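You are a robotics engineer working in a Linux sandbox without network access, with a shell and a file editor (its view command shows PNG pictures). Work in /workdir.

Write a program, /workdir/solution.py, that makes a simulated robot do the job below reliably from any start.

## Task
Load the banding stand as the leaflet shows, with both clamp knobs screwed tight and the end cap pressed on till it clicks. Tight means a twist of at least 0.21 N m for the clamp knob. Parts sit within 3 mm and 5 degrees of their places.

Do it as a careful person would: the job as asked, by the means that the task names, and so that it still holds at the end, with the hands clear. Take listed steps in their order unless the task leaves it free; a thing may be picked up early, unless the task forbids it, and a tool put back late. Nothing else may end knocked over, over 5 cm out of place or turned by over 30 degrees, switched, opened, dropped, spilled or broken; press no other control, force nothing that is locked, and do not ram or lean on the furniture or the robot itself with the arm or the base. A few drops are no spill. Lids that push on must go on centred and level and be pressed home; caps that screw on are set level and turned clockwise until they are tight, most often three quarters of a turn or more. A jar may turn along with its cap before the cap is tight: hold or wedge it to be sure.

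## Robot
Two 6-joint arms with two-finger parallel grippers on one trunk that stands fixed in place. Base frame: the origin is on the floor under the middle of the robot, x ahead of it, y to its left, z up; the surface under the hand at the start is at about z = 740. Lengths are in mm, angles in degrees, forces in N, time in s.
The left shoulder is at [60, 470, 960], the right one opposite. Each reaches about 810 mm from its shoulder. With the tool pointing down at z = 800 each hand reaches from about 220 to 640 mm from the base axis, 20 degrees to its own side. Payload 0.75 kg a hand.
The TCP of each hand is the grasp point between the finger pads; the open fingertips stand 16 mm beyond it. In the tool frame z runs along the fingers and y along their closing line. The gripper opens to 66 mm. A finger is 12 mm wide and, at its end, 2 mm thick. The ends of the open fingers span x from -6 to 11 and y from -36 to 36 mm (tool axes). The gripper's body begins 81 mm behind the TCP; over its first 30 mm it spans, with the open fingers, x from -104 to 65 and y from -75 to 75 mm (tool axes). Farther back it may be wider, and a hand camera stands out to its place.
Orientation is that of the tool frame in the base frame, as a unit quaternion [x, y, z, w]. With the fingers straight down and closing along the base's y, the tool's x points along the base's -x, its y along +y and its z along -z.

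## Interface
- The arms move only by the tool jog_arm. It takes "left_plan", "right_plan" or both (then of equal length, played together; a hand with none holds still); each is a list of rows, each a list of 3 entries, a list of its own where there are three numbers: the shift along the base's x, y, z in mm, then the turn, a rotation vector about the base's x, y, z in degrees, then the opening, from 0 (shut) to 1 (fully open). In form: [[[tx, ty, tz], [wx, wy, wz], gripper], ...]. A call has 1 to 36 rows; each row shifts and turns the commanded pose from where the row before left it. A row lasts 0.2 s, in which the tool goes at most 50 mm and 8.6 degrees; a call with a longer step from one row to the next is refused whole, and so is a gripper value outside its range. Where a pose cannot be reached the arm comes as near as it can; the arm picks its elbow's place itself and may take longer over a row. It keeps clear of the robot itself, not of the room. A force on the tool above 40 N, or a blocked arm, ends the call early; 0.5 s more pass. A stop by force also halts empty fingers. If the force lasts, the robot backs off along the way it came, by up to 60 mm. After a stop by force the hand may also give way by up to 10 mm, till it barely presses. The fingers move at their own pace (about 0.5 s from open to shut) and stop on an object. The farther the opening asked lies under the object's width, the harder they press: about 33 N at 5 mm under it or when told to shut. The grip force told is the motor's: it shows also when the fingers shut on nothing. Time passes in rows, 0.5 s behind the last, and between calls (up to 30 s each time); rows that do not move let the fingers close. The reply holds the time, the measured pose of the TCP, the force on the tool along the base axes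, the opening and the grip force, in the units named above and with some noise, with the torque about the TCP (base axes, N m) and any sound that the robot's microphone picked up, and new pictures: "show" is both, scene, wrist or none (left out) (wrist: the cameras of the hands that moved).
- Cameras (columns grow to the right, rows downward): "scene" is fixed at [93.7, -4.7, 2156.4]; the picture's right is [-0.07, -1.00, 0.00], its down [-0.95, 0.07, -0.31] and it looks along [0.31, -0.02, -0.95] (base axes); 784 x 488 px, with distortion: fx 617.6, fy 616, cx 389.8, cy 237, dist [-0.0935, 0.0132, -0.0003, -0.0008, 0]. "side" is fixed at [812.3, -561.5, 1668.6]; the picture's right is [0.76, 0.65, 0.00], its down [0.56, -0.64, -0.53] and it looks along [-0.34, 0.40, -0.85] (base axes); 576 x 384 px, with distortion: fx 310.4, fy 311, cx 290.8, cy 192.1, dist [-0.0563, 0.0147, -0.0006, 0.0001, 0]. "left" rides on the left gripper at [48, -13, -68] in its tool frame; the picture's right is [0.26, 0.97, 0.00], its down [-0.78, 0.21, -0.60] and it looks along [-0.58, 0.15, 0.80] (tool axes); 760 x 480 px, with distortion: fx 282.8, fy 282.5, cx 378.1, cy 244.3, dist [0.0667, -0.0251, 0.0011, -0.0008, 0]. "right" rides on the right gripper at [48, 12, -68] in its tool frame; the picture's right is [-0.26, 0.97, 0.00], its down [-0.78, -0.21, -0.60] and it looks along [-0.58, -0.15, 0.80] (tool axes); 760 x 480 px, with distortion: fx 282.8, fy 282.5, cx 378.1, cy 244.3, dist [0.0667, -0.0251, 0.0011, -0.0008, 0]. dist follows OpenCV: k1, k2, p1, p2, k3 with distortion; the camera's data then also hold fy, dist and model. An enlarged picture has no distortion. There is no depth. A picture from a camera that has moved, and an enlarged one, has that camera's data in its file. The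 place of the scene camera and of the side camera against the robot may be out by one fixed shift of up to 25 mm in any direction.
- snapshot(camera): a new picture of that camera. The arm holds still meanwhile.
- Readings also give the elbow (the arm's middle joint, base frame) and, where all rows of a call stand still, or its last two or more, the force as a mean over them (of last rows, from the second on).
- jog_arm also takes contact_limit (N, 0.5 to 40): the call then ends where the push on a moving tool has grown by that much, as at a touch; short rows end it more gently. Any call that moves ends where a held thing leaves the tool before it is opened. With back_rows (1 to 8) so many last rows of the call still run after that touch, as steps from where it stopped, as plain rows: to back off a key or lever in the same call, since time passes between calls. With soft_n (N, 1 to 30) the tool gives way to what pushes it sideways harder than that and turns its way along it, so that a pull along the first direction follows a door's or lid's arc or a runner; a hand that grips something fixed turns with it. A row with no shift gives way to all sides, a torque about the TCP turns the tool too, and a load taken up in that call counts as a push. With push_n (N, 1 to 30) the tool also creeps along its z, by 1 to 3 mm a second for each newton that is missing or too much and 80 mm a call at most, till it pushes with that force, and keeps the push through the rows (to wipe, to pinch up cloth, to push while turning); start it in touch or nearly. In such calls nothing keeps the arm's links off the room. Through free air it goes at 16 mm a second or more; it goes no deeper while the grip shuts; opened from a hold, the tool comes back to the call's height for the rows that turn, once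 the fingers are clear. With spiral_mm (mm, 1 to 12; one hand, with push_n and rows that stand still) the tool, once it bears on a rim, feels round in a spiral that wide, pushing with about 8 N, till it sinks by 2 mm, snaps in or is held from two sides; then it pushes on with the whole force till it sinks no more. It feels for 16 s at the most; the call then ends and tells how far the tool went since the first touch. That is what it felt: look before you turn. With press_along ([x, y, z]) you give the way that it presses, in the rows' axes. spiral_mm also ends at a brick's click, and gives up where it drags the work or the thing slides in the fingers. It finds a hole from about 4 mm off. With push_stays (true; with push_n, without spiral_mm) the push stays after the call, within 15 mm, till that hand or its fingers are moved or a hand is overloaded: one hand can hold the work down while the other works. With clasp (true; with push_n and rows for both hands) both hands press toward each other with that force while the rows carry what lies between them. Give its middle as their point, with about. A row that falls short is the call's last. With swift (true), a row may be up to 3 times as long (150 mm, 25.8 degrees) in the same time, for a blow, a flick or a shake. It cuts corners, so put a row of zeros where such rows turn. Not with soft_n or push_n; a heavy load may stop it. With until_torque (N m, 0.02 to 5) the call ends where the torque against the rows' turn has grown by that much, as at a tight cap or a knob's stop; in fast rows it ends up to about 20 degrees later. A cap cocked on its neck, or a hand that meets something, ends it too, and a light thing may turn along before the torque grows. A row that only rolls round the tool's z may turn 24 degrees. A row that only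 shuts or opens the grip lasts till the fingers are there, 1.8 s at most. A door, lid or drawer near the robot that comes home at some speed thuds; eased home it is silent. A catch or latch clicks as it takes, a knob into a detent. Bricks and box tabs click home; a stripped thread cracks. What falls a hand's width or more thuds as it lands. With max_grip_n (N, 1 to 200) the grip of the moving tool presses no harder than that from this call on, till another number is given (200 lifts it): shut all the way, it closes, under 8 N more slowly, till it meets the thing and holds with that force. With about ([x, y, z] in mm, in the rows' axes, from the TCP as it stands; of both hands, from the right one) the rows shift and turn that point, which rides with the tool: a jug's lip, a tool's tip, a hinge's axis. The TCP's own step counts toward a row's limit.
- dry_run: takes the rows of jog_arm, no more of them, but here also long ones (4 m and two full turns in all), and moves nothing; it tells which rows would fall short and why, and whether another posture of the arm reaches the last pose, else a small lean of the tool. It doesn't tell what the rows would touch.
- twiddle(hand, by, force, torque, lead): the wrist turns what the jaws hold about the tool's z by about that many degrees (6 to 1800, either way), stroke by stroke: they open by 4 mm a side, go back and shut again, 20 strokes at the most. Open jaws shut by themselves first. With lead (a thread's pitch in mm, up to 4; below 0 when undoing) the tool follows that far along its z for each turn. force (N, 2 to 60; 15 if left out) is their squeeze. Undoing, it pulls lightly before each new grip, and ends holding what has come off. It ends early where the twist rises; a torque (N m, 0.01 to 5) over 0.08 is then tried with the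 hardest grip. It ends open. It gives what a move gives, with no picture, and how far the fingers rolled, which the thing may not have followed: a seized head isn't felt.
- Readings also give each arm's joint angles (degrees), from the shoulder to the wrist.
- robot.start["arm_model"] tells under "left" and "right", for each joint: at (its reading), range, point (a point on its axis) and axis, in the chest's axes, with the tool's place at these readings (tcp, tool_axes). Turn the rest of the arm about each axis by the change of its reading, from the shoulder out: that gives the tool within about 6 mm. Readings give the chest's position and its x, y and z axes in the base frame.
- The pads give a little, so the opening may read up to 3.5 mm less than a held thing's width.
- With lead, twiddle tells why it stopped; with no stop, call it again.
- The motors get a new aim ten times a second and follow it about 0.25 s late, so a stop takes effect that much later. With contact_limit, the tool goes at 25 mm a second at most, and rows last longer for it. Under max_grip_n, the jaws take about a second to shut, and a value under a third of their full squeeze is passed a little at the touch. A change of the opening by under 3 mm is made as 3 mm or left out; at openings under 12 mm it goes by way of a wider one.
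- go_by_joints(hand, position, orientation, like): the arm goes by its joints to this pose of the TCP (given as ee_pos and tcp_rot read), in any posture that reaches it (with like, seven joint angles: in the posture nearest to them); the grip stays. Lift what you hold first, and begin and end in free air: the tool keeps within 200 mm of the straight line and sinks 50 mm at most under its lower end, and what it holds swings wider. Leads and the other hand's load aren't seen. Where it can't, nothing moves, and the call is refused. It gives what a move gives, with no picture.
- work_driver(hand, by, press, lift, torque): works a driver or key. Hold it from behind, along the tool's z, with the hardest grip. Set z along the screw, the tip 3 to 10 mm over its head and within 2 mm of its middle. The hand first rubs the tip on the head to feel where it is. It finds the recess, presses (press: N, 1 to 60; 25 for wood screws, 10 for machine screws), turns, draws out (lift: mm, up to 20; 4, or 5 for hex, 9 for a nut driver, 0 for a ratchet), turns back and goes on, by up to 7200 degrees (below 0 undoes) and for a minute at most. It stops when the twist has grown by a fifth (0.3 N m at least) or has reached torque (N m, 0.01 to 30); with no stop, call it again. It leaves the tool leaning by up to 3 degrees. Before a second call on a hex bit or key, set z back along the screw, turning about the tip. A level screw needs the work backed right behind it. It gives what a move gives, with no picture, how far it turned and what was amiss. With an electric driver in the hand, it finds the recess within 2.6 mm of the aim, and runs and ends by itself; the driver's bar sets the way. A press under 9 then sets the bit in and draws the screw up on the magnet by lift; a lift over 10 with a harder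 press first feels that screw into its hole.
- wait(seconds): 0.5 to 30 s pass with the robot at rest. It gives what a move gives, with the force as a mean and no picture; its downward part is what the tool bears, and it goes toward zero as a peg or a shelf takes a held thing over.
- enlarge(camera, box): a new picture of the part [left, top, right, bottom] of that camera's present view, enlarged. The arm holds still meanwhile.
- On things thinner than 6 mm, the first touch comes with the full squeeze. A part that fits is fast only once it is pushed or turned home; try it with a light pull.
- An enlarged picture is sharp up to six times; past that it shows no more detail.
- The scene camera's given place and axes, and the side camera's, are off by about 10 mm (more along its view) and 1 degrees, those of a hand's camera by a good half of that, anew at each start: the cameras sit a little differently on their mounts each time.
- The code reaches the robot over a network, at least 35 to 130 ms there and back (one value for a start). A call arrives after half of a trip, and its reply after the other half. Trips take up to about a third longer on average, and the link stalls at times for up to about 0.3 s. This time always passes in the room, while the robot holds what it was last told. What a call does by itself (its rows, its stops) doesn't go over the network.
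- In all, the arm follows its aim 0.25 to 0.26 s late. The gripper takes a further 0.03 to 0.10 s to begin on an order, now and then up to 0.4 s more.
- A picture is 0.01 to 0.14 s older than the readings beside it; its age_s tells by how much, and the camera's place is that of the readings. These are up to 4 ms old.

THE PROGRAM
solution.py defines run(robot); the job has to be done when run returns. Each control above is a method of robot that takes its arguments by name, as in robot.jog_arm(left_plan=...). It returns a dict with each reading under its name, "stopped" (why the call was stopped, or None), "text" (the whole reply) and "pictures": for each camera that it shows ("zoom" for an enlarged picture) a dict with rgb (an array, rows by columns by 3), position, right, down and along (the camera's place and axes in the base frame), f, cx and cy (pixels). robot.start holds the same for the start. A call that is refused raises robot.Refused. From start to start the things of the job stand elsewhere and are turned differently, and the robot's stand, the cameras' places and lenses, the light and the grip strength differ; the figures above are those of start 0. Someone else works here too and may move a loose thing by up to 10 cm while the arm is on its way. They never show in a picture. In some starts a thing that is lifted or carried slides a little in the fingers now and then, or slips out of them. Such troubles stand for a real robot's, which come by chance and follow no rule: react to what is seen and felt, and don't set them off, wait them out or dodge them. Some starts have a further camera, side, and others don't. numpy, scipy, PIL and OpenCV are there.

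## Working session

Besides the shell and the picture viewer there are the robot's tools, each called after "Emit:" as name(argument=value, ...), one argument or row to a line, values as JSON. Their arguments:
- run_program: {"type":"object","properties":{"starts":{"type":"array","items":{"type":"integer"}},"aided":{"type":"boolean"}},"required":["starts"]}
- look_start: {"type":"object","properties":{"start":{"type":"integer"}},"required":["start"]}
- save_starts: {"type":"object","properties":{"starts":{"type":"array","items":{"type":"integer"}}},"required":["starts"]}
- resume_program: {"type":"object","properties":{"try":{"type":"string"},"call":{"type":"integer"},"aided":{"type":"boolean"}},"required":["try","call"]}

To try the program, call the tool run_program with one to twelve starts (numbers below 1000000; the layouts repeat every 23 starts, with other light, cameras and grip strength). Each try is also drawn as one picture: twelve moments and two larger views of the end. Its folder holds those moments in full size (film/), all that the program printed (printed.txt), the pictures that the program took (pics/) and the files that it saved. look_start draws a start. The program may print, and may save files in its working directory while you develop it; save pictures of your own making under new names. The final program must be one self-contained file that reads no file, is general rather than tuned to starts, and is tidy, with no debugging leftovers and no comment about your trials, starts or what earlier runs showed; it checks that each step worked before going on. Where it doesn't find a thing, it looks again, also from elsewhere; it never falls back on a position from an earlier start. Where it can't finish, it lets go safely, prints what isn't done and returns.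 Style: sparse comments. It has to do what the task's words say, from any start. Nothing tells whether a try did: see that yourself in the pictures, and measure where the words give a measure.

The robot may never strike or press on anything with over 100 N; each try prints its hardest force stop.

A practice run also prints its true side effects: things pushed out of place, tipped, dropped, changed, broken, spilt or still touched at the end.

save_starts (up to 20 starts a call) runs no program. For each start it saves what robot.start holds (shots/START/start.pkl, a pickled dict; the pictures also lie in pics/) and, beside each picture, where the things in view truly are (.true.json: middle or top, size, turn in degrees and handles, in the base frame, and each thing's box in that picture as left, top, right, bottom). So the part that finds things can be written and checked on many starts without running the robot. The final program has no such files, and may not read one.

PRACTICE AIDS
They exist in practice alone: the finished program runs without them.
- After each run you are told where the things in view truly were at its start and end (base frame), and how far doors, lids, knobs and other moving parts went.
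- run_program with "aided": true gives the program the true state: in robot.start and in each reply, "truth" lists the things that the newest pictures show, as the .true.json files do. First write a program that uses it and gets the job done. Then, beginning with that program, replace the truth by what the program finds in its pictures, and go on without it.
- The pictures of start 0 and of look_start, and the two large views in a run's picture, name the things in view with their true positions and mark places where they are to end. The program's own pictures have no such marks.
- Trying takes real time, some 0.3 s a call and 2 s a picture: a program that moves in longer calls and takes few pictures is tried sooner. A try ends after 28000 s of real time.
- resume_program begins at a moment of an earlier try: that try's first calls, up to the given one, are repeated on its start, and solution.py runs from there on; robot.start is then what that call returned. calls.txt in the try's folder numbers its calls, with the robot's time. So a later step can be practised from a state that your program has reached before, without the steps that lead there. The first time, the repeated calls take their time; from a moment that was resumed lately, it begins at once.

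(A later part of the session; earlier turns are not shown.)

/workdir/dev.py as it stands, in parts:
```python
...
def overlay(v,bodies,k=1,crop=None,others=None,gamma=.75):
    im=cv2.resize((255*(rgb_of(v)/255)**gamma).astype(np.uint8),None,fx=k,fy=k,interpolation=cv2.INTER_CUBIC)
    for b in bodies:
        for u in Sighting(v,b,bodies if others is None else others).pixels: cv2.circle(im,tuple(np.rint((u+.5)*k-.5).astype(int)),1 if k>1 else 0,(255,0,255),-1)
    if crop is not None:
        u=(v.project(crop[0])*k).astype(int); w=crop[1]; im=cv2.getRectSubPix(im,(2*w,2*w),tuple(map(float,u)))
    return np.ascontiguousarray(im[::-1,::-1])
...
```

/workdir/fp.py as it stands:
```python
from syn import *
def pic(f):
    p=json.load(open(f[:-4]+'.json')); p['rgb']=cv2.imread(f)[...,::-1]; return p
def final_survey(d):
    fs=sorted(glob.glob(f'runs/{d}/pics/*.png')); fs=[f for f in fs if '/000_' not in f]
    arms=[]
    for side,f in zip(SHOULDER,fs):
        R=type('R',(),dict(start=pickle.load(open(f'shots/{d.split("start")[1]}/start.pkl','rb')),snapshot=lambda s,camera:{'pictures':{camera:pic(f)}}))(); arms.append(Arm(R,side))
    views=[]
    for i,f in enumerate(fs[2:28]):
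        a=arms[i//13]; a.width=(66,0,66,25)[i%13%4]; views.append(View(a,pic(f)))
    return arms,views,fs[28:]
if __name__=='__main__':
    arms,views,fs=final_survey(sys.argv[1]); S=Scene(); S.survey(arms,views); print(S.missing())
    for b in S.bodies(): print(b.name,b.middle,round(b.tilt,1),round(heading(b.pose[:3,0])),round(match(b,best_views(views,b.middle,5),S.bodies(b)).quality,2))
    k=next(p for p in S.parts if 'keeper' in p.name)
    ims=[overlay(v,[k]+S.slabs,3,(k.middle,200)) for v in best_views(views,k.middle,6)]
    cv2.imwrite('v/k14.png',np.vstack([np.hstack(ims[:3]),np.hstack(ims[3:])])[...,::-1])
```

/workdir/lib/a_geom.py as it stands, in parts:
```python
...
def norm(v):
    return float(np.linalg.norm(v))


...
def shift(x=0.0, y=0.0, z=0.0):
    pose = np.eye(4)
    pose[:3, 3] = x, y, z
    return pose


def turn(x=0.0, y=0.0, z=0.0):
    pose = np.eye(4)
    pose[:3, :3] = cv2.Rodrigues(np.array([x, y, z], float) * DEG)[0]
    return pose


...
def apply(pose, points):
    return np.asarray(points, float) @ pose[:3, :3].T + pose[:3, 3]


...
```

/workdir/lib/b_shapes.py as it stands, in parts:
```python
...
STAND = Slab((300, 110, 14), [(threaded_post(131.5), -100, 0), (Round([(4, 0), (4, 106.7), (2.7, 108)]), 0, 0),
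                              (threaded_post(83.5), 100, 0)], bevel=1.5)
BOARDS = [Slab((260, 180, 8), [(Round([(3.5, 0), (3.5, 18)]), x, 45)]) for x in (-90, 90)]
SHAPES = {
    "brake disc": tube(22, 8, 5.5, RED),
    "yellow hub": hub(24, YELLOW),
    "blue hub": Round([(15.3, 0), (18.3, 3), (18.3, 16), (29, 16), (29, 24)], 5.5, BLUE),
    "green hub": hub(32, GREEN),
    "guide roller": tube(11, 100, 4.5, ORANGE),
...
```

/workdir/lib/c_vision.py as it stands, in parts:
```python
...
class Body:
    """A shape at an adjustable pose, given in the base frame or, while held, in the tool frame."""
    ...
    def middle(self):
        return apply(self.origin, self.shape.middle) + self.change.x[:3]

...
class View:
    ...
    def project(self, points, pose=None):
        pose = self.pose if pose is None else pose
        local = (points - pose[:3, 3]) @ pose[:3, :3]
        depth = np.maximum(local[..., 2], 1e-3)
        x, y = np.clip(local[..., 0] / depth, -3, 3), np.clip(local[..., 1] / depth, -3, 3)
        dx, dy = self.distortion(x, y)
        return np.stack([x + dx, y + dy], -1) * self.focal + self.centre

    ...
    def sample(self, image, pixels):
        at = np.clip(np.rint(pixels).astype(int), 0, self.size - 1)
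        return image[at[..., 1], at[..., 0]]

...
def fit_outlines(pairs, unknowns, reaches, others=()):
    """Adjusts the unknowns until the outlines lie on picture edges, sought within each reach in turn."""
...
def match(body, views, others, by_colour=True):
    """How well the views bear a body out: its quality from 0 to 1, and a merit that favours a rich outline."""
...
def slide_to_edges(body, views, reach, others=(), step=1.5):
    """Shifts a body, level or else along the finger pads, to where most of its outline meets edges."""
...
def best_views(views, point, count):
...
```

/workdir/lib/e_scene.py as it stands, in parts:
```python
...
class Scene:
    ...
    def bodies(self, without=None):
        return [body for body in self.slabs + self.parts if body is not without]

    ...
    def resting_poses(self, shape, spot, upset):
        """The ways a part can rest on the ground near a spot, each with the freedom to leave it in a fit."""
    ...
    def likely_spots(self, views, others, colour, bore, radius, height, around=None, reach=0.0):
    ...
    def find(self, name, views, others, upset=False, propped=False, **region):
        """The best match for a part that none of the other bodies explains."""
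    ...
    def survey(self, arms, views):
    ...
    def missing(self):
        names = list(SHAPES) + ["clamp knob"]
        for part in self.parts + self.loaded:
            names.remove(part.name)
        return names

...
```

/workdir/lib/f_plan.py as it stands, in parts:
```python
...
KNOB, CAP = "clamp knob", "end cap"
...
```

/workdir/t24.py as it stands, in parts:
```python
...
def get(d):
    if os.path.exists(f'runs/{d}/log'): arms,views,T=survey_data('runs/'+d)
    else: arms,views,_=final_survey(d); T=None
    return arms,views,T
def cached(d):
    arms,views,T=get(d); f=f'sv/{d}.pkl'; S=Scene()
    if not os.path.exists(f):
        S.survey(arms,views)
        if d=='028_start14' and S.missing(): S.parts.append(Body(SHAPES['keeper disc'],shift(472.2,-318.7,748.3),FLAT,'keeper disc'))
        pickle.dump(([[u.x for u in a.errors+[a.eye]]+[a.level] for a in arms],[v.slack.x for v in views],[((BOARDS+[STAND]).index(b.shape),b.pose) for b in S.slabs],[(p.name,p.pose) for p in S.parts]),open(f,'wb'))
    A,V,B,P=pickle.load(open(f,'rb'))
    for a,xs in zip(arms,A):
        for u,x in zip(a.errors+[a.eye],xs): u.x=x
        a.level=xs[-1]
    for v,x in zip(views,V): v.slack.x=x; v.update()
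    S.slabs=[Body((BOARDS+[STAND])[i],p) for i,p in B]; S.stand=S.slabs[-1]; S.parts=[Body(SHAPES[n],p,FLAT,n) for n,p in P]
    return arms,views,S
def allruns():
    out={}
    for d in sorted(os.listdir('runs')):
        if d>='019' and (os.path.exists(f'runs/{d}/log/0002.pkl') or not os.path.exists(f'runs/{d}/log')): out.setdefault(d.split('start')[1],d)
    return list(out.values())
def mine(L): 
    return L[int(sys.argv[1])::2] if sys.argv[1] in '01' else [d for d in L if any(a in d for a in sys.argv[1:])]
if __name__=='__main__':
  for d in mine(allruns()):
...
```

Emit:
run_program(
  starts=[2307,2313,2326,2337,2346,2392,2397,2400,2417,2306,2372,2404],
  aided=true,
)

```text
start 2307: the program ran to its end; ended at 93 s after 57 calls; force stops 0; side effects: none; picture: runs/034_start2307/film.png
truly, at the start (base frame, mm): stand base middle [532.0, -124.0, 813.0], turned -83.0 degrees; brake disc middle [466.0, 129.0, 752.0], turned -74.0 degrees; yellow hub middle [491.0, -587.0, 759.0], turned 62.0 degrees; bundling film reel middle [502.0, 327.0, 798.0], turned -74.0 degrees; blue hub middle [441.0, 215.0, 760.0], turned -74.0 degrees; guide roller middle [552.0, 154.0, 798.0], turned -74.0 degrees; spacer sleeve middle [461.0, -347.0, 763.0], turned -114.0 degrees; green hub middle [404.0, 320.0, 764.0], turned -139.0 degrees; paper band roll middle [633.0, -544.0, 763.0], turned -80.0 degrees; keeper disc middle [476.0, -417.0, 752.0], turned -161.0 degrees; clamp knob middle [527.0, 241.0, 755.0], turned 106.0 degrees; clamp knob middle [536.0, -336.0, 755.0], turned -130.0 degrees; end cap middle [628.0, -329.0, 755.0], turned 48.0 degrees; hub board middle [484.0, 228.0, 753.0], turned -74.0 degrees; hub board middle [559.0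, -443.0, 753.0], turned -83.0 degrees
truly, at the end (base frame, mm): stand base middle [532.0, -124.0, 813.0], turned -83.0 degrees; brake disc middle [466.0, 129.0, 752.0], turned -74.0 degrees; yellow hub middle [491.0, -587.0, 759.0], turned 62.0 degrees; bundling film reel middle [502.0, 327.0, 798.0], turned -74.0 degrees; blue hub middle [441.0, 215.0, 760.0], turned -74.0 degrees; guide roller middle [552.0, 154.0, 798.0], turned -74.0 degrees; spacer sleeve middle [461.0, -347.0, 763.0], turned -114.0 degrees; green hub middle [404.0, 320.0, 764.0], turned -139.0 degrees; paper band roll middle [633.0, -544.0, 763.0], turned -80.0 degrees; keeper disc middle [476.0, -417.0, 752.0], turned -161.0 degrees; clamp knob middle [527.0, 241.0, 755.0], turned 106.0 degrees; clamp knob middle [536.0, -336.0, 755.0], turned -130.0 degrees; end cap middle [628.0, -329.0, 755.0], turned 48.0 degrees; hub board middle [559.0, -443.0, 753.0], turned -83.0 degrees; leaflet middle [792.0, -66.0, 873.0], turned -90.0 degrees; hub board middle [484.0, 228.0, 753.0], turned -74.0 degrees

start 2313: the program ran to its end; ended at 90 s after 57 calls; force stops 0; side effects: none; picture: runs/034_start2313/film.png
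truly, at the start (base frame, mm): stand base middle [560.0, -43.0, 813.0], turned -86.0 degrees; brake disc middle [523.0, 187.0, 752.0], turned -67.0 degrees; yellow hub middle [455.0, -264.0, 757.0], turned -63.0 degrees; bundling film reel middle [566.0, 411.0, 798.0], turned -145.0 degrees; blue hub middle [489.0, 270.0, 760.0], turned -67.0 degrees; guide roller middle [606.0, 222.0, 798.0], turned -67.0 degrees; spacer sleeve middle [511.0, -337.0, 763.0], turned -53.0 degrees; green hub middle [471.0, 373.0, 764.0], turned -99.0 degrees; paper band roll middle [634.0, -507.0, 760.0], turned 99.0 degrees; keeper disc middle [526.0, -492.0, 752.0], turned -35.0 degrees; clamp knob middle [572.0, 305.0, 755.0], turned 113.0 degrees; clamp knob middle [661.0, -223.0, 749.0], turned -33.0 degrees; end cap middle [570.0, -353.0, 755.0], turned -105.0 degrees; hub board middle [570.0, -363.0, 753.0], turned -86.0 degrees; hub board middle [530.0, 288.0, 753.0], turned -67.0 degrees
truly, at the end (base frame, mm): stand base middle [560.0, -43.0, 813.0], turned -86.0 degrees; brake disc middle [523.0, 187.0, 752.0], turned -67.0 degrees; yellow hub middle [455.0, -264.0, 757.0], turned -63.0 degrees; bundling film reel middle [566.0, 411.0, 798.0], turned -145.0 degrees; blue hub middle [489.0, 270.0, 760.0], turned -67.0 degrees; guide roller middle [606.0, 222.0, 798.0], turned -67.0 degrees; spacer sleeve middle [511.0, -337.0, 763.0], turned -53.0 degrees; green hub middle [471.0, 373.0, 764.0], turned -99.0 degrees; paper band roll middle [634.0, -507.0, 760.0], turned 99.0 degrees; keeper disc middle [526.0, -492.0, 752.0], turned -35.0 degrees; clamp knob middle [572.0, 305.0, 755.0], turned 113.0 degrees; clamp knob middle [661.0, -223.0, 749.0], turned -33.0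 degrees; end cap middle [570.0, -353.0, 755.0], turned -105.0 degrees; hub board middle [570.0, -363.0, 753.0], turned -86.0 degrees; leaflet middle [810.0, -27.0, 873.0], turned -85.0 degrees; hub board middle [530.0, 288.0, 753.0], turned -67.0 degrees

start 2326: the program ran to its end; ended at 88 s after 57 calls; force stops 0; side effects: none; picture: runs/034_start2326/film.png
truly, at the start (base frame, mm): stand base middle [551.0, -43.0, 813.0], turned -89.0 degrees; brake disc middle [525.0, 185.0, 752.0], turned -78.0 degrees; yellow hub middle [495.0, -503.0, 760.0], turned 158.0 degrees; bundling film reel middle [560.0, 404.0, 798.0], turned -158.0 degrees; blue hub middle [506.0, 273.0, 760.0], turned -78.0 degrees; guide roller middle [613.0, 204.0, 798.0], turned -78.0 degrees; spacer sleeve middle [619.0, -353.0, 763.0], turned 96.0 degrees; green hub middle [433.0, 402.0, 762.0], turned 10.0 degrees; paper band roll middle [661.0, -498.0, 760.0], turned -170.0 degrees; keeper disc middle [482.0, -381.0, 752.0], turned -60.0 degrees; clamp knob middle [443.0, 322.0, 753.0], turned -174.0 degrees; clamp knob middle [512.0, -236.0, 752.0], turned 23.0 degrees; end cap middle [577.0, -331.0, 755.0], turned 79.0 degrees; hub board middle [550.0, 283.0, 753.0], turned -78.0 degrees; hub board middle [565.0, -372.0, 753.0], turned -89.0 degrees
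truly, at the end (base frame, mm): stand base middle [551.0, -43.0, 813.0], turned -89.0 degrees; brake disc middle [525.0, 185.0, 752.0], turned -78.0 degrees; yellow hub middle [495.0, -503.0, 760.0], turned 158.0 degrees; bundling film reel middle [560.0, 404.0, 798.0], turned -158.0 degrees; blue hub middle [506.0, 273.0, 760.0], turned -78.0 degrees; guide roller middle [613.0, 204.0, 798.0], turned -78.0 degrees; spacer sleeve middle [619.0, -353.0, 763.0], turned 96.0 degrees; green hub middle [433.0, 402.0, 762.0], turned 10.0 degrees; paper band roll middle [661.0, -498.0, 760.0], turned -170.0 degrees; keeper disc middle [482.0, -381.0, 752.0], turned -60.0 degrees; clamp knob middle [443.0, 322.0, 753.0], turned -174.0 degrees; clamp knob middle [512.0, -236.0, 752.0], turned 23.0 degrees; end cap middle [577.0, -331.0, 755.0], turned 79.0 degrees; hub board middle [565.0, -372.0, 753.0], turned -89.0 degrees; leaflet middle [806.0, -80.0, 873.0], turned -93.0 degrees; hub board middle [550.0, 283.0, 753.0], turned -78.0 degrees

start 2337: the program ran to its end; ended at 90 s after 57 calls; force stops 0; side effects: none; picture: runs/034_start2337/film.png
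truly, at the start (base frame, mm): stand base middle [464.0, -149.0, 813.0], turned -10.0 degrees; brake disc middle [468.0, 298.0, 749.0], turned 90.0 degrees; yellow hub middle [397.0, -533.0, 760.0], turned 28.0 degrees; bundling film reel middle [688.0, 316.0, 794.0], turned -125.0 degrees; blue hub middle [518.0, 202.0, 760.0], turned -96.0 degrees; guide roller middle [598.0, 103.0, 798.0], turned -96.0 degrees; spacer sleeve middle [604.0, -401.0, 755.0], turned 87.0 degrees; green hub middle [549.0, 284.0, 764.0], turned -165.0 degrees; paper band roll middle [507.0, -466.0, 763.0], turned 141.0 degrees; keeper disc middle [467.0, -323.0, 752.0], turned 24.0 degrees; clamp knob middle [607.0, 192.0, 755.0], turned 84.0 degrees; clamp knob middle [439.0, -403.0, 755.0], turned -69.0 degrees; end cap middle [588.0, -511.0, 747.0], turned 23.0 degrees; hub board middle [493.0, -439.0, 753.0], turned -96.0 degrees; hub board middle [563.0, 197.0, 753.0], turned -96.0 degrees
truly, at the end (base frame, mm): stand base middle [464.0, -149.0, 813.0], turned -10.0 degrees; brake disc middle [468.0, 298.0, 749.0], turned 90.0 degrees; yellow hub middle [397.0, -533.0, 760.0], turned 28.0 degrees; bundling film reel middle [688.0, 316.0, 794.0], turned -125.0 degrees; blue hub middle [518.0, 202.0, 760.0], turned -96.0 degrees; guide roller middle [598.0, 103.0, 798.0], turned -96.0 degrees; spacer sleeve middle [604.0, -401.0, 755.0], turned 87.0 degrees; green hub middle [549.0, 284.0, 764.0], turned -165.0 degrees; paper band roll middle [507.0, -466.0, 763.0], turned 141.0 degrees; keeper disc middle [467.0, -323.0, 752.0], turned 24.0 degrees; clamp knob middle [607.0, 192.0, 755.0], turned 84.0 degrees; clamp knob middle [439.0, -403.0, 755.0], turned -69.0 degrees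; end cap middle [588.0, -511.0, 747.0], turned 23.0 degrees; hub board middle [493.0, -439.0, 753.0], turned -96.0 degrees; leaflet middle [787.0, -188.0, 873.0], turned -99.0 degrees

start 2346: the program ran to its end; ended at 89 s after 57 calls; force stops 0; side effects: none; picture: runs/034_start2346/film.png
truly, at the start (base frame, mm): stand base middle [477.0, -143.0, 813.0], turned 17.0 degrees; brake disc middle [497.0, 144.0, 752.0], turned -84.0 degrees; yellow hub middle [533.0, -522.0, 760.0], turned -82.0 degrees; bundling film reel middle [561.0, 366.0, 798.0], turned -160.0 degrees; blue hub middle [487.0, 233.0, 760.0], turned -84.0 degrees; guide roller middle [586.0, 153.0, 798.0], turned -84.0 degrees; spacer sleeve middle [584.0, -265.0, 750.0], turned -166.0 degrees; green hub middle [458.0, 338.0, 764.0], turned 151.0 degrees; paper band roll middle [623.0, -537.0, 763.0], turned -103.0 degrees; keeper disc middle [519.0, -408.0, 752.0], turned 29.0 degrees; clamp knob middle [576.0, 243.0, 755.0], turned 96.0 degrees; clamp knob middle [635.0, -387.0, 755.0], turned 9.0 degrees; end cap middle [446.0, -357.0, 747.0], turned -162.0 degrees; hub board middle [532.0, 238.0, 753.0], turned -84.0 degrees; hub board middle [565.0, -427.0, 753.0], turned -82.0 degrees
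truly, at the end (base frame, mm): stand base middle [477.0, -143.0, 813.0], turned 17.0 degrees; brake disc middle [497.0, 144.0, 752.0], turned -84.0 degrees; yellow hub middle [533.0, -522.0, 760.0], turned -82.0 degrees; bundling film reel middle [561.0, 366.0, 798.0], turned -160.0 degrees; blue hub middle [487.0, 233.0, 760.0], turned -84.0 degrees; guide roller middle [586.0, 153.0, 798.0], turned -84.0 degrees; spacer sleeve middle [584.0, -265.0, 750.0], turned -166.0 degrees; green hub middle [458.0, 338.0, 764.0], turned 151.0 degrees; paper band roll middle [623.0, -537.0, 763.0], turned -103.0 degrees; keeper disc middle [519.0, -408.0, 752.0], turned 29.0 degrees; clamp knob middle [576.0, 243.0, 755.0], turned 96.0 degrees; clamp knob middle [635.0, -387.0, 755.0], turned 9.0 degrees; end cap middle [446.0, -357.0, 747.0], turned -162.0 degrees; hub board middle [565.0, -427.0, 753.0], turned -82.0 degrees; leaflet middle [806.0, -29.0, 873.0], turned -82.0 degrees; hub board middle [532.0, 238.0, 753.0], turned -84.0 degrees

start 2392: the program ran to its end; ended at 88 s after 57 calls; force stops 0; side effects: none; picture: runs/034_start2392/film.png
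truly, at the start (base frame, mm): stand base middle [477.0, -143.0, 813.0], turned 17.0 degrees; brake disc middle [497.0, 144.0, 752.0], turned -84.0 degrees; yellow hub middle [533.0, -522.0, 760.0], turned -82.0 degrees; bundling film reel middle [561.0, 366.0, 798.0], turned -160.0 degrees; blue hub middle [487.0, 233.0, 760.0], turned -84.0 degrees; guide roller middle [586.0, 153.0, 798.0], turned -84.0 degrees; spacer sleeve middle [584.0, -265.0, 750.0], turned -166.0 degrees; green hub middle [458.0, 338.0, 764.0], turned 151.0 degrees; paper band roll middle [623.0, -537.0, 763.0], turned -103.0 degrees; keeper disc middle [519.0, -408.0, 752.0], turned 29.0 degrees; clamp knob middle [576.0, 243.0, 755.0], turned 96.0 degrees; clamp knob middle [635.0, -387.0, 755.0], turned 9.0 degrees; end cap middle [446.0, -357.0, 747.0], turned -162.0 degrees; hub board middle [532.0, 238.0, 753.0], turned -84.0 degrees; hub board middle [565.0, -427.0, 753.0], turned -82.0 degrees
truly, at the end (base frame, mm): stand base middle [477.0, -143.0, 813.0], turned 17.0 degrees; brake disc middle [497.0, 144.0, 752.0], turned -84.0 degrees; yellow hub middle [533.0, -522.0, 760.0], turned -82.0 degrees; bundling film reel middle [561.0, 366.0, 798.0], turned -160.0 degrees; blue hub middle [487.0, 233.0, 760.0], turned -84.0 degrees; guide roller middle [586.0, 153.0, 798.0], turned -84.0 degrees; spacer sleeve middle [584.0, -265.0, 750.0], turned -166.0 degrees; green hub middle [458.0, 338.0, 764.0], turned 151.0 degrees; paper band roll middle [623.0, -537.0, 763.0], turned -103.0 degrees; keeper disc middle [519.0, -408.0, 752.0], turned 29.0 degrees; clamp knob middle [576.0, 243.0, 755.0], turned 96.0 degrees; clamp knob middle [635.0, -387.0, 755.0], turned 9.0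 degrees; end cap middle [446.0, -357.0, 747.0], turned -162.0 degrees; hub board middle [565.0, -427.0, 753.0], turned -82.0 degrees; leaflet middle [806.0, -29.0, 873.0], turned -82.0 degrees; hub board middle [532.0, 238.0, 753.0], turned -84.0 degrees

start 2397: the program ran to its end; ended at 90 s after 57 calls; force stops 0; side effects: none; picture: runs/034_start2397/film.png
truly, at the start (base frame, mm): stand base middle [554.0, -129.0, 813.0], turned -87.0 degrees; brake disc middle [503.0, 100.0, 752.0], turned -88.0 degrees; yellow hub middle [456.0, -583.0, 752.0], turned -117.0 degrees; bundling film reel middle [595.0, 348.0, 794.0], turned 69.0 degrees; blue hub middle [500.0, 190.0, 760.0], turned -88.0 degrees; guide roller middle [593.0, 104.0, 798.0], turned -88.0 degrees; spacer sleeve middle [536.0, -380.0, 763.0], turned 52.0 degrees; green hub middle [497.0, 280.0, 764.0], turned -88.0 degrees; paper band roll middle [589.0, -594.0, 760.0], turned -161.0 degrees; keeper disc middle [469.0, -478.0, 749.0], turned -69.0 degrees; clamp knob middle [419.0, 334.0, 747.0], turned 175.0 degrees; clamp knob middle [626.0, -399.0, 755.0], turned -105.0 degrees; end cap middle [665.0, -507.0, 755.0], turned 75.0 degrees; hub board middle [572.0, -448.0, 753.0], turned -85.0 degrees
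truly, at the end (base frame, mm): stand base middle [554.0, -129.0, 813.0], turned -87.0 degrees; brake disc middle [503.0, 100.0, 752.0], turned -88.0 degrees; yellow hub middle [456.0, -583.0, 752.0], turned -117.0 degrees; bundling film reel middle [595.0, 348.0, 794.0], turned 69.0 degrees; blue hub middle [500.0, 190.0, 760.0], turned -88.0 degrees; guide roller middle [593.0, 104.0, 798.0], turned -88.0 degrees; spacer sleeve middle [536.0, -380.0, 763.0], turned 52.0 degrees; green hub middle [497.0, 280.0, 764.0], turned -88.0 degrees; paper band roll middle [589.0, -594.0, 760.0], turned -161.0 degrees; keeper disc middle [469.0, -478.0, 749.0], turned -69.0 degrees; clamp knob middle [419.0, 334.0, 747.0], turned 175.0 degrees; clamp knob middle [626.0, -399.0, 755.0], turned -105.0 degrees; end cap middle [665.0, -507.0, 755.0], turned 75.0 degrees; hub board middle [572.0, -448.0, 753.0], turned -85.0 degrees; leaflet middle [819.0, -44.0, 873.0], turned -87.0 degrees

start 2400: the program ran to its end; ended at 89 s after 57 calls; force stops 0; side effects: none; picture: runs/034_start2400/film.png
truly, at the start (base frame, mm): stand base middle [482.0, -96.0, 813.0], turned 9.0 degrees; brake disc middle [485.0, 180.0, 752.0], turned -91.0 degrees; yellow hub middle [477.0, -491.0, 760.0], turned -177.0 degrees; bundling film reel middle [577.0, 359.0, 798.0], turned -91.0 degrees; blue hub middle [486.0, 270.0, 760.0], turned -91.0 degrees; guide roller middle [575.0, 179.0, 798.0], turned -91.0 degrees; spacer sleeve middle [634.0, -409.0, 750.0], turned 89.0 degrees; green hub middle [462.0, 409.0, 762.0], turned -146.0 degrees; paper band roll middle [562.0, -514.0, 763.0], turned -22.0 degrees; keeper disc middle [429.0, -356.0, 752.0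], turned -36.0 degrees; clamp knob middle [640.0, 399.0, 747.0], turned 101.0 degrees; clamp knob middle [548.0, -357.0, 755.0], turned -22.0 degrees; end cap middle [639.0, -367.0, 747.0], turned -56.0 degrees; hub board middle [519.0, -385.0, 753.0], turned -91.0 degrees
truly, at the end (base frame, mm): stand base middle [482.0, -96.0, 813.0], turned 9.0 degrees; brake disc middle [485.0, 180.0, 752.0], turned -91.0 degrees; yellow hub middle [477.0, -491.0, 760.0], turned -177.0 degrees; bundling film reel middle [577.0, 359.0, 798.0], turned -91.0 degrees; blue hub middle [486.0, 270.0, 760.0], turned -91.0 degrees; guide roller middle [575.0, 179.0, 798.0], turned -91.0 degrees; spacer sleeve middle [634.0, -409.0, 750.0], turned 89.0 degrees; green hub middle [462.0, 409.0, 762.0], turned -146.0 degrees; paper band roll middle [562.0, -514.0, 763.0], turned -22.0 degrees; keeper disc middle [429.0, -356.0, 752.0], turned -36.0 degrees; clamp knob middle [640.0, 399.0, 747.0], turned 101.0 degrees; clamp knob middle [548.0, -357.0, 755.0], turned -22.0 degrees; end cap middle [639.0, -367.0, 747.0], turned -56.0 degrees; hub board middle [519.0, -385.0, 753.0], turned -91.0 degrees; leaflet middle [803.0, -83.0, 873.0], turned -85.0 degrees; hub board middle [531.0, 269.0, 753.0], turned -91.0 degrees

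start 2417: the program ran to its end; ended at 88 s after 57 calls; force stops 0; side effects: none; picture: runs/034_start2417/film.png
truly, at the start (base frame, mm): stand base middle [550.0, 31.0, 813.0], turned -85.0 degrees; brake disc middle [509.0, 260.0, 752.0], turned -69.0 degrees; yellow hub middle [537.0, -412.0, 760.0], turned 61.0 degrees; bundling film reel middle [553.0, 466.0, 798.0], turned -15.0 degrees; blue hub middle [477.0, 344.0, 760.0], turned -69.0 degrees; guide roller middle [593.0, 292.0, 798.0], turned -69.0 degrees; spacer sleeve middle [663.0, -147.0, 755.0], turned -33.0 degrees; green hub middle [422.0, 479.0, 761.0], turned -155.0 degrees; paper band roll middle [656.0, -393.0, 763.0], turned -141.0 degrees; keeper disc middle [520.0, -232.0, 752.0], turned 129.0 degrees; clamp knob middle [561.0, 376.0, 755.0], turned 111.0 degrees; clamp knob middle [642.0, -278.0, 755.0], turned 116.0 degrees; end cap middle [475.0, -441.0, 747.0], turned -85.0 degrees; hub board middle [568.0, -289.0, 753.0], turned -85.0 degrees; hub board middle [519.0, 360.0, 753.0], turned -69.0 degrees
truly, at the end (base frame, mm): stand base middle [550.0, 31.0, 813.0], turned -85.0 degrees; brake disc middle [509.0, 260.0, 752.0], turned -69.0 degrees; yellow hub middle [537.0, -412.0, 760.0], turned 61.0 degrees; bundling film reel middle [553.0, 466.0, 798.0], turned -15.0 degrees; blue hub middle [477.0, 344.0, 760.0], turned -69.0 degrees; guide roller middle [593.0, 292.0, 798.0], turned -69.0 degrees; spacer sleeve middle [663.0, -147.0, 755.0], turned -33.0 degrees; green hub middle [422.0, 479.0, 761.0], turned -155.0 degrees; paper band roll middle [656.0, -393.0, 763.0], turned -141.0 degrees; keeper disc middle [520.0, -232.0, 752.0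], turned 129.0 degrees; clamp knob middle [561.0, 376.0, 755.0], turned 111.0 degrees; clamp knob middle [642.0, -278.0, 755.0], turned 116.0 degrees; end cap middle [475.0, -441.0, 747.0], turned -85.0 degrees; hub board middle [568.0, -289.0, 753.0], turned -85.0 degrees; hub board middle [519.0, 360.0, 753.0], turned -69.0 degrees; leaflet middle [826.0, 34.0, 873.0], turned -85.0 degrees

start 2306: the program ran to its end; ended at 93 s after 57 calls; force stops 0; side effects: none; picture: runs/034_start2306/film.png
truly, at the start (base frame, mm): stand base middle [521.0, -177.0, 813.0], turned -168.0 degrees; brake disc middle [504.0, 124.0, 752.0], turned -94.0 degrees; yellow hub middle [521.0, -577.0, 760.0], turned 65.0 degrees; bundling film reel middle [628.0, 296.0, 798.0], turned 95.0 degrees; blue hub middle [510.0, 213.0, 760.0], turned -94.0 degrees; guide roller middle [594.0, 118.0, 798.0], turned -94.0 degrees; spacer sleeve middle [507.0, -351.0, 763.0], turned 108.0 degrees; green hub middle [483.0, 296.0, 764.0], turned 89.0 degrees; paper band roll middle [493.0, -458.0, 761.0], turned -43.0 degrees; keeper disc middle [624.0, -404.0, 752.0], turned -112.0 degrees; clamp knob middle [600.0, 207.0, 755.0], turned 86.0 degrees; clamp knob middle [628.0, -309.0, 752.0], turned -6.0 degrees; end cap middle [582.0, -325.0, 755.0], turned -111.0 degrees; hub board middle [591.0, -450.0, 753.0], turned -87.0 degrees; hub board middle [555.0, 210.0, 753.0], turned -94.0 degrees; leaflet middle [839.0, -152.0, 873.0], turned -89.0 degrees
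truly, at the end (base frame, mm): stand base middle [521.0, -177.0, 813.0], turned -168.0 degrees; brake disc middle [504.0, 124.0, 752.0], turned -94.0 degrees; yellow hub middle [521.0, -577.0, 760.0], turned 65.0 degrees; bundling film reel middle [628.0, 296.0, 798.0], turned 95.0 degrees; blue hub middle [510.0, 213.0, 760.0], turned -94.0 degrees; guide roller middle [594.0, 118.0, 798.0], turned -94.0 degrees; spacer sleeve middle [507.0, -351.0, 763.0], turned 108.0 degrees; green hub middle [483.0, 296.0, 764.0], turned 89.0 degrees; paper band roll middle [493.0, -458.0, 761.0], turned -43.0 degrees; keeper disc middle [624.0, -404.0, 752.0], turned -112.0 degrees; clamp knob middle [600.0, 207.0, 755.0], turned 86.0 degrees; clamp knob middle [628.0, -309.0, 752.0], turned -6.0 degrees; end cap middle [582.0, -325.0, 755.0], turned -111.0 degrees; hub board middle [591.0, -450.0, 753.0], turned -87.0 degrees; leaflet middle [839.0, -152.0, 873.0], turned -89.0 degrees

start 2372: the program ran to its end; ended at 90 s after 57 calls; force stops 0; side effects: none; picture: runs/034_start2372/film.png
truly, at the start (base frame, mm): stand base middle [551.0, -43.0, 813.0], turned -89.0 degrees; brake disc middle [525.0, 185.0, 752.0], turned -78.0 degrees; yellow hub middle [495.0, -503.0, 760.0], turned 158.0 degrees; bundling film reel middle [560.0, 404.0, 798.0], turned -158.0 degrees; blue hub middle [506.0, 273.0, 760.0], turned -78.0 degrees; guide roller middle [613.0, 204.0, 798.0], turned -78.0 degrees; spacer sleeve middle [619.0, -353.0, 763.0], turned 96.0 degrees; green hub middle [433.0, 402.0, 762.0], turned 10.0 degrees; paper band roll middle [661.0, -498.0, 760.0], turned -170.0 degrees; keeper disc middle [482.0, -381.0, 752.0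], turned -60.0 degrees; clamp knob middle [443.0, 322.0, 753.0], turned -174.0 degrees; clamp knob middle [512.0, -236.0, 752.0], turned 23.0 degrees; end cap middle [577.0, -331.0, 755.0], turned 79.0 degrees; hub board middle [550.0, 283.0, 753.0], turned -78.0 degrees; hub board middle [565.0, -373.0, 753.0], turned -89.0 degrees
truly, at the end (base frame, mm): stand base middle [551.0, -43.0, 813.0], turned -89.0 degrees; brake disc middle [525.0, 185.0, 752.0], turned -78.0 degrees; yellow hub middle [495.0, -503.0, 760.0], turned 158.0 degrees; bundling film reel middle [560.0, 404.0, 798.0], turned -158.0 degrees; blue hub middle [506.0, 273.0, 760.0], turned -78.0 degrees; guide roller middle [613.0, 204.0, 798.0], turned -78.0 degrees; spacer sleeve middle [619.0, -353.0, 763.0], turned 96.0 degrees; green hub middle [433.0, 402.0, 762.0], turned 10.0 degrees; paper band roll middle [661.0, -498.0, 760.0], turned -170.0 degrees; keeper disc middle [482.0, -381.0, 752.0], turned -60.0 degrees; clamp knob middle [443.0, 322.0, 753.0], turned -174.0 degrees; clamp knob middle [512.0, -236.0, 752.0], turned 23.0 degrees; end cap middle [577.0, -331.0, 755.0], turned 79.0 degrees; hub board middle [565.0, -373.0, 753.0], turned -89.0 degrees; leaflet middle [806.0, -80.0, 873.0], turned -93.0 degrees; hub board middle [550.0, 283.0, 753.0], turned -78.0 degrees

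start 2404: the program ran to its end; ended at 91 s after 57 calls; force stops 0; side effects: none; picture: runs/034_start2404/film.png
truly, at the start (base frame, mm): stand base middle [576.0, -102.0, 813.0], turned -91.0 degrees; brake disc middle [526.0, 129.0, 752.0], turned -91.0 degrees; yellow hub middle [604.0, -474.0, 760.0], turned -177.0 degrees; bundling film reel middle [638.0, 370.0, 794.0], turned 164.0 degrees; blue hub middle [528.0, 219.0, 760.0], turned -91.0 degrees; guide roller middle [616.0, 128.0, 798.0], turned -91.0 degrees; spacer sleeve middle [575.0, -411.0, 763.0], turned -69.0 degrees; green hub middle [480.0, 369.0, 761.0], turned -101.0 degrees; paper band roll middle [656.0, -568.0, 760.0], turned 117.0 degrees; keeper disc middle [469.0, -398.0, 752.0], turned 165.0 degrees; clamp knob middle [504.0, 294.0, 755.0], turned -151.0 degrees; clamp knob middle [645.0, -393.0, 755.0], turned -110.0 degrees; end cap middle [571.0, -281.0, 747.0], turned 113.0 degrees; hub board middle [559.0, -421.0, 753.0], turned -91.0 degrees; hub board middle [573.0, 218.0, 753.0], turned -91.0 degrees
truly, at the end (base frame, mm): stand base middle [576.0, -102.0, 813.0], turned -91.0 degrees; brake disc middle [526.0, 129.0, 752.0], turned -91.0 degrees; yellow hub middle [604.0, -474.0, 760.0], turned -177.0 degrees; bundling film reel middle [638.0, 370.0, 794.0], turned 164.0 degrees; blue hub middle [528.0, 219.0, 760.0], turned -91.0 degrees; guide roller middle [616.0, 128.0, 798.0], turned -91.0 degrees; spacer sleeve middle [575.0, -411.0, 763.0], turned -69.0 degrees; green hub middle [480.0, 369.0, 761.0], turned -101.0 degrees; paper band roll middle [656.0, -568.0, 760.0], turned 117.0 degrees; keeper disc middle [469.0, -398.0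, 752.0], turned 165.0 degrees; clamp knob middle [504.0, 294.0, 755.0], turned -151.0 degrees; clamp knob middle [645.0, -393.0, 755.0], turned -110.0 degrees; end cap middle [571.0, -281.0, 747.0], turned 113.0 degrees; hub board middle [559.0, -421.0, 753.0], turned -91.0 degrees; leaflet middle [855.0, -160.0, 873.0], turned -93.0 degrees
```

```bash
cd /workdir && cat > t2.py <<'EOF'
from t24 import *
def check(d):
    t0=time.time(); arms,views,T=get(d); S=Scene()
    try: S.survey(arms,views)
    except Trouble as e: print(d,'TROUBLE',e); return
    bad=[]
    if T:
        P=np.array([b.middle for b in S.bodies()]); Q=P-np.array([err(b,T)[0] for b in S.bodies()])
        f=lambda x:shift(x[0],x[1])@turn(z=x[2]); r=least_squares(lambda x:(apply(f(x),Q)-P)[:,:2].ravel(),np.zeros(3),loss='soft_l1',f_scale=.5)
        for t in T: t['centre']=apply(f(r.x),t['centre'])
        for b in S.bodies():
            e,a=err(b,T)
            if norm(e[:2])>2.2 or abs(a)>3.5 or (b.name and abs(e[2])>2): bad.append(f'BAD {b.name or ("stand" if b is S.stand else "board")} {norm(e[:2]):.0f}/{a:.0f}')
    qs=sorted((round(match(b,best_views(views,b.middle,5),S.bodies(b)).quality,2),b.name or 'slab') for b in S.bodies())
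    print(d[9:],S.missing(),' '.join(f'{n.split()[-1]} {q}' for q,n in qs if q<.6),*bad,flush=True)
    pickle.dump(([[u.x for u in a.errors+[a.eye]]+[a.level] for a in arms],[v.slack.x for v in views],[((BOARDS+[STAND]).index(b.shape),b.pose) for b in S.slabs],[(p.name,p.pose) for p in S.parts]),open(f'sv/{d}.pkl','wb'))
for d in mine(allruns()): check(d)
EOF
cat > par.sh <<'EOF'
# par.sh script args... : splits args over two processes
s=$1; shift; a=(); b=(); i=0; for x in "$@"; do if (( i++ % 2 )); then b+=($x); else a+=($x); fi; done
(python $s "${a[@]}" > x/o0.txt 2>&1 & python $s "${b[@]}" > x/o1.txt 2>&1; wait); cat x/o0.txt x/o1.txt | cut -c1-260
EOF
echo "2307 2313 2326 2337 2346 2392 2397 2400 2417 2306 2372 2404" > x/sun; time bash par.sh t2.py $(cat x/sun)
```

```text
2307 ['keeper disc'] knob 0.56 BAD board 0/-179
2326 [] 
2346 [] sleeve 0.59 BAD board 1/-179 BAD spacer sleeve 631/-0
2372 [] 
2397 [] 
2417 [] sleeve 0.36 BAD spacer sleeve 709/91
2306 [] 
2313 []  BAD board 0/-180
2337 [] sleeve 0.59 BAD board 1/179 BAD guide roller 3/0 BAD film reel 3/-0
2392 [] sleeve 0.53 BAD board 1/-179
2400 ['end cap'] sleeve 0.51 BAD board 1/180
2404 []  BAD paper roll 3/-1
real	2m17.620s
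user	4m24.886s
sys	0m1.652s
```

```bash
cd /workdir && cat > t29.py <<'EOF'
from t24 import *
def run_of(n): return next(d for d in allruns() if d.endswith(f'start{n}'))
def truth_in(d,S):
    T=get(d)[2]; P=np.array([b.middle for b in S.bodies()]); Q=P-np.array([err(b,T)[0] for b in S.bodies()])
    f=lambda x:shift(x[0],x[1])@turn(z=x[2]); r=least_squares(lambda x:(apply(f(x),Q)-P)[:,:2].ravel(),np.zeros(3),loss='soft_l1',f_scale=.5)
    for t in T: t['centre']=apply(f(r.x),t['centre'])
    return T
def row(views,b,n=3,k=3,w=110,others=None): 
    ims=[overlay(v,[b],k,(b.middle,w),others,gamma=1) for v in best_views(views,b.middle,n)]
    return ims+[np.zeros_like(ims[0])]*(n-len(ims))
if __name__=='__main__':
  rows=[]
  for n,name in ((2346,'spacer sleeve'),(2417,'spacer sleeve'),(2307,'keeper disc'),(2400,CAP)):
    d=run_of(n); arms,views,S=cached(d); T=truth_in(d,S); t=next(t for t in T if t['name']==name)
    got=[p for p in S.parts if p.name==name]; S.parts=[p for p in S.parts if p.name!=name]; sh=SHAPES[name]
    tr=[Body(sh,p,fr,name) for p,fr in S.resting_poses(sh,t['centre'],False)]; near=best_views(views,t['centre'],5)
    b=max(tr,key=lambda b:slide_to_edges(b,near,3,S.bodies())); fit_outlines([(v,b) for v in near],[b.change],[2.5,1.5,1,.7],S.bodies())
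    print(n,name,[a.level for a in arms],b.middle,match(b,near,S.bodies())[1:],match(b,near,S.bodies(),False)[1],[round(norm((s-b.middle)[:2])) for s in S.likely_spots(views,S.bodies(),sh.colour,sh.bore,sh.radius,min(20,sh.height))],[g.middle for g in got])
    print([v.sample(v.hsv,v.project(b.middle+[sh.radius*.6,0,sh.height/2])) for v in near],[(round(s.middle[1]),round(err(s,T)[1])) for s in S.slabs])
    g=got[0] if got else S.find(name,views,S.bodies()).body
    rows.append(np.hstack(row(views,b)+row(views,g)))
  cv2.imwrite('v/a.png',np.vstack(rows)[...,::-1])
EOF
python t29.py
```

```text
2346 spacer sleeve [92.0, 81.0] [ 588.31 -259.99  750.73] (np.float64(0.46531497117902987), np.float64(3.281362717399219)) 0.46531497117902987 [16, 436, 163, 648, 22, 440, 287, 347, 371, 160] [array([591.64, 371.82, 750.88])]
[array([39, 34, 82], dtype=uint8), array([ 27,  38, 108], dtype=uint8), array([ 28,  60, 111], dtype=uint8), array([53, 43, 78], dtype=uint8), array([58, 41, 68], dtype=uint8)] [(244, -179), (-422, 0), (-139, 1)]
2417 spacer sleeve [144.0, 166.0] [ 665.   -148.84  754.99] (np.float64(0.6272412067499354), np.float64(4.513770541821428)) 0.6272412067499354 [336, 3, 207, 310, 701, 20, 383, 76, 462, 132] [array([634.85, 559.94, 750.98])]
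[array([ 25,  50, 172], dtype=uint8), array([ 25,  47, 183], dtype=uint8), array([ 24,  50, 153], dtype=uint8), array([ 23,  52, 163], dtype=uint8), array([ 28,  53, 160], dtype=uint8)] [(-291, 0), (359, 0), (30, 0)]
2307 keeper disc [85.0, 86.0] [ 476.4  -418.72  752.03] (np.float64(0.7834390438976457), np.float64(7.0192448795259565)) 0.7834390438976457 [303, 369, 569, 430, 462, 520] []
[array([ 21,  32, 160], dtype=uint8), array([ 25,  29, 170], dtype=uint8), array([ 22,  36, 136], dtype=uint8), array([ 22,  30, 164], dtype=uint8), array([ 22,  34, 143], dtype=uint8)] [(-444, 0), (227, -179), (-125, 0)]
2400 end cap [72.0, 84.0] [ 631.04 -372.    747.62] (np.float64(0.8390196720715387), np.float64(4.286471450168527)) 0.8390196720715387 [294, 316, 363, 1068, 401, 787, 434, 38, 423, 223] []
[array([23, 65, 43], dtype=uint8), array([31, 65, 43], dtype=uint8), array([27, 67, 42], dtype=uint8), array([39, 50, 66], dtype=uint8), array([39, 53, 63], dtype=uint8)] [(267, 180), (-389, -1), (-99, -1)]
```

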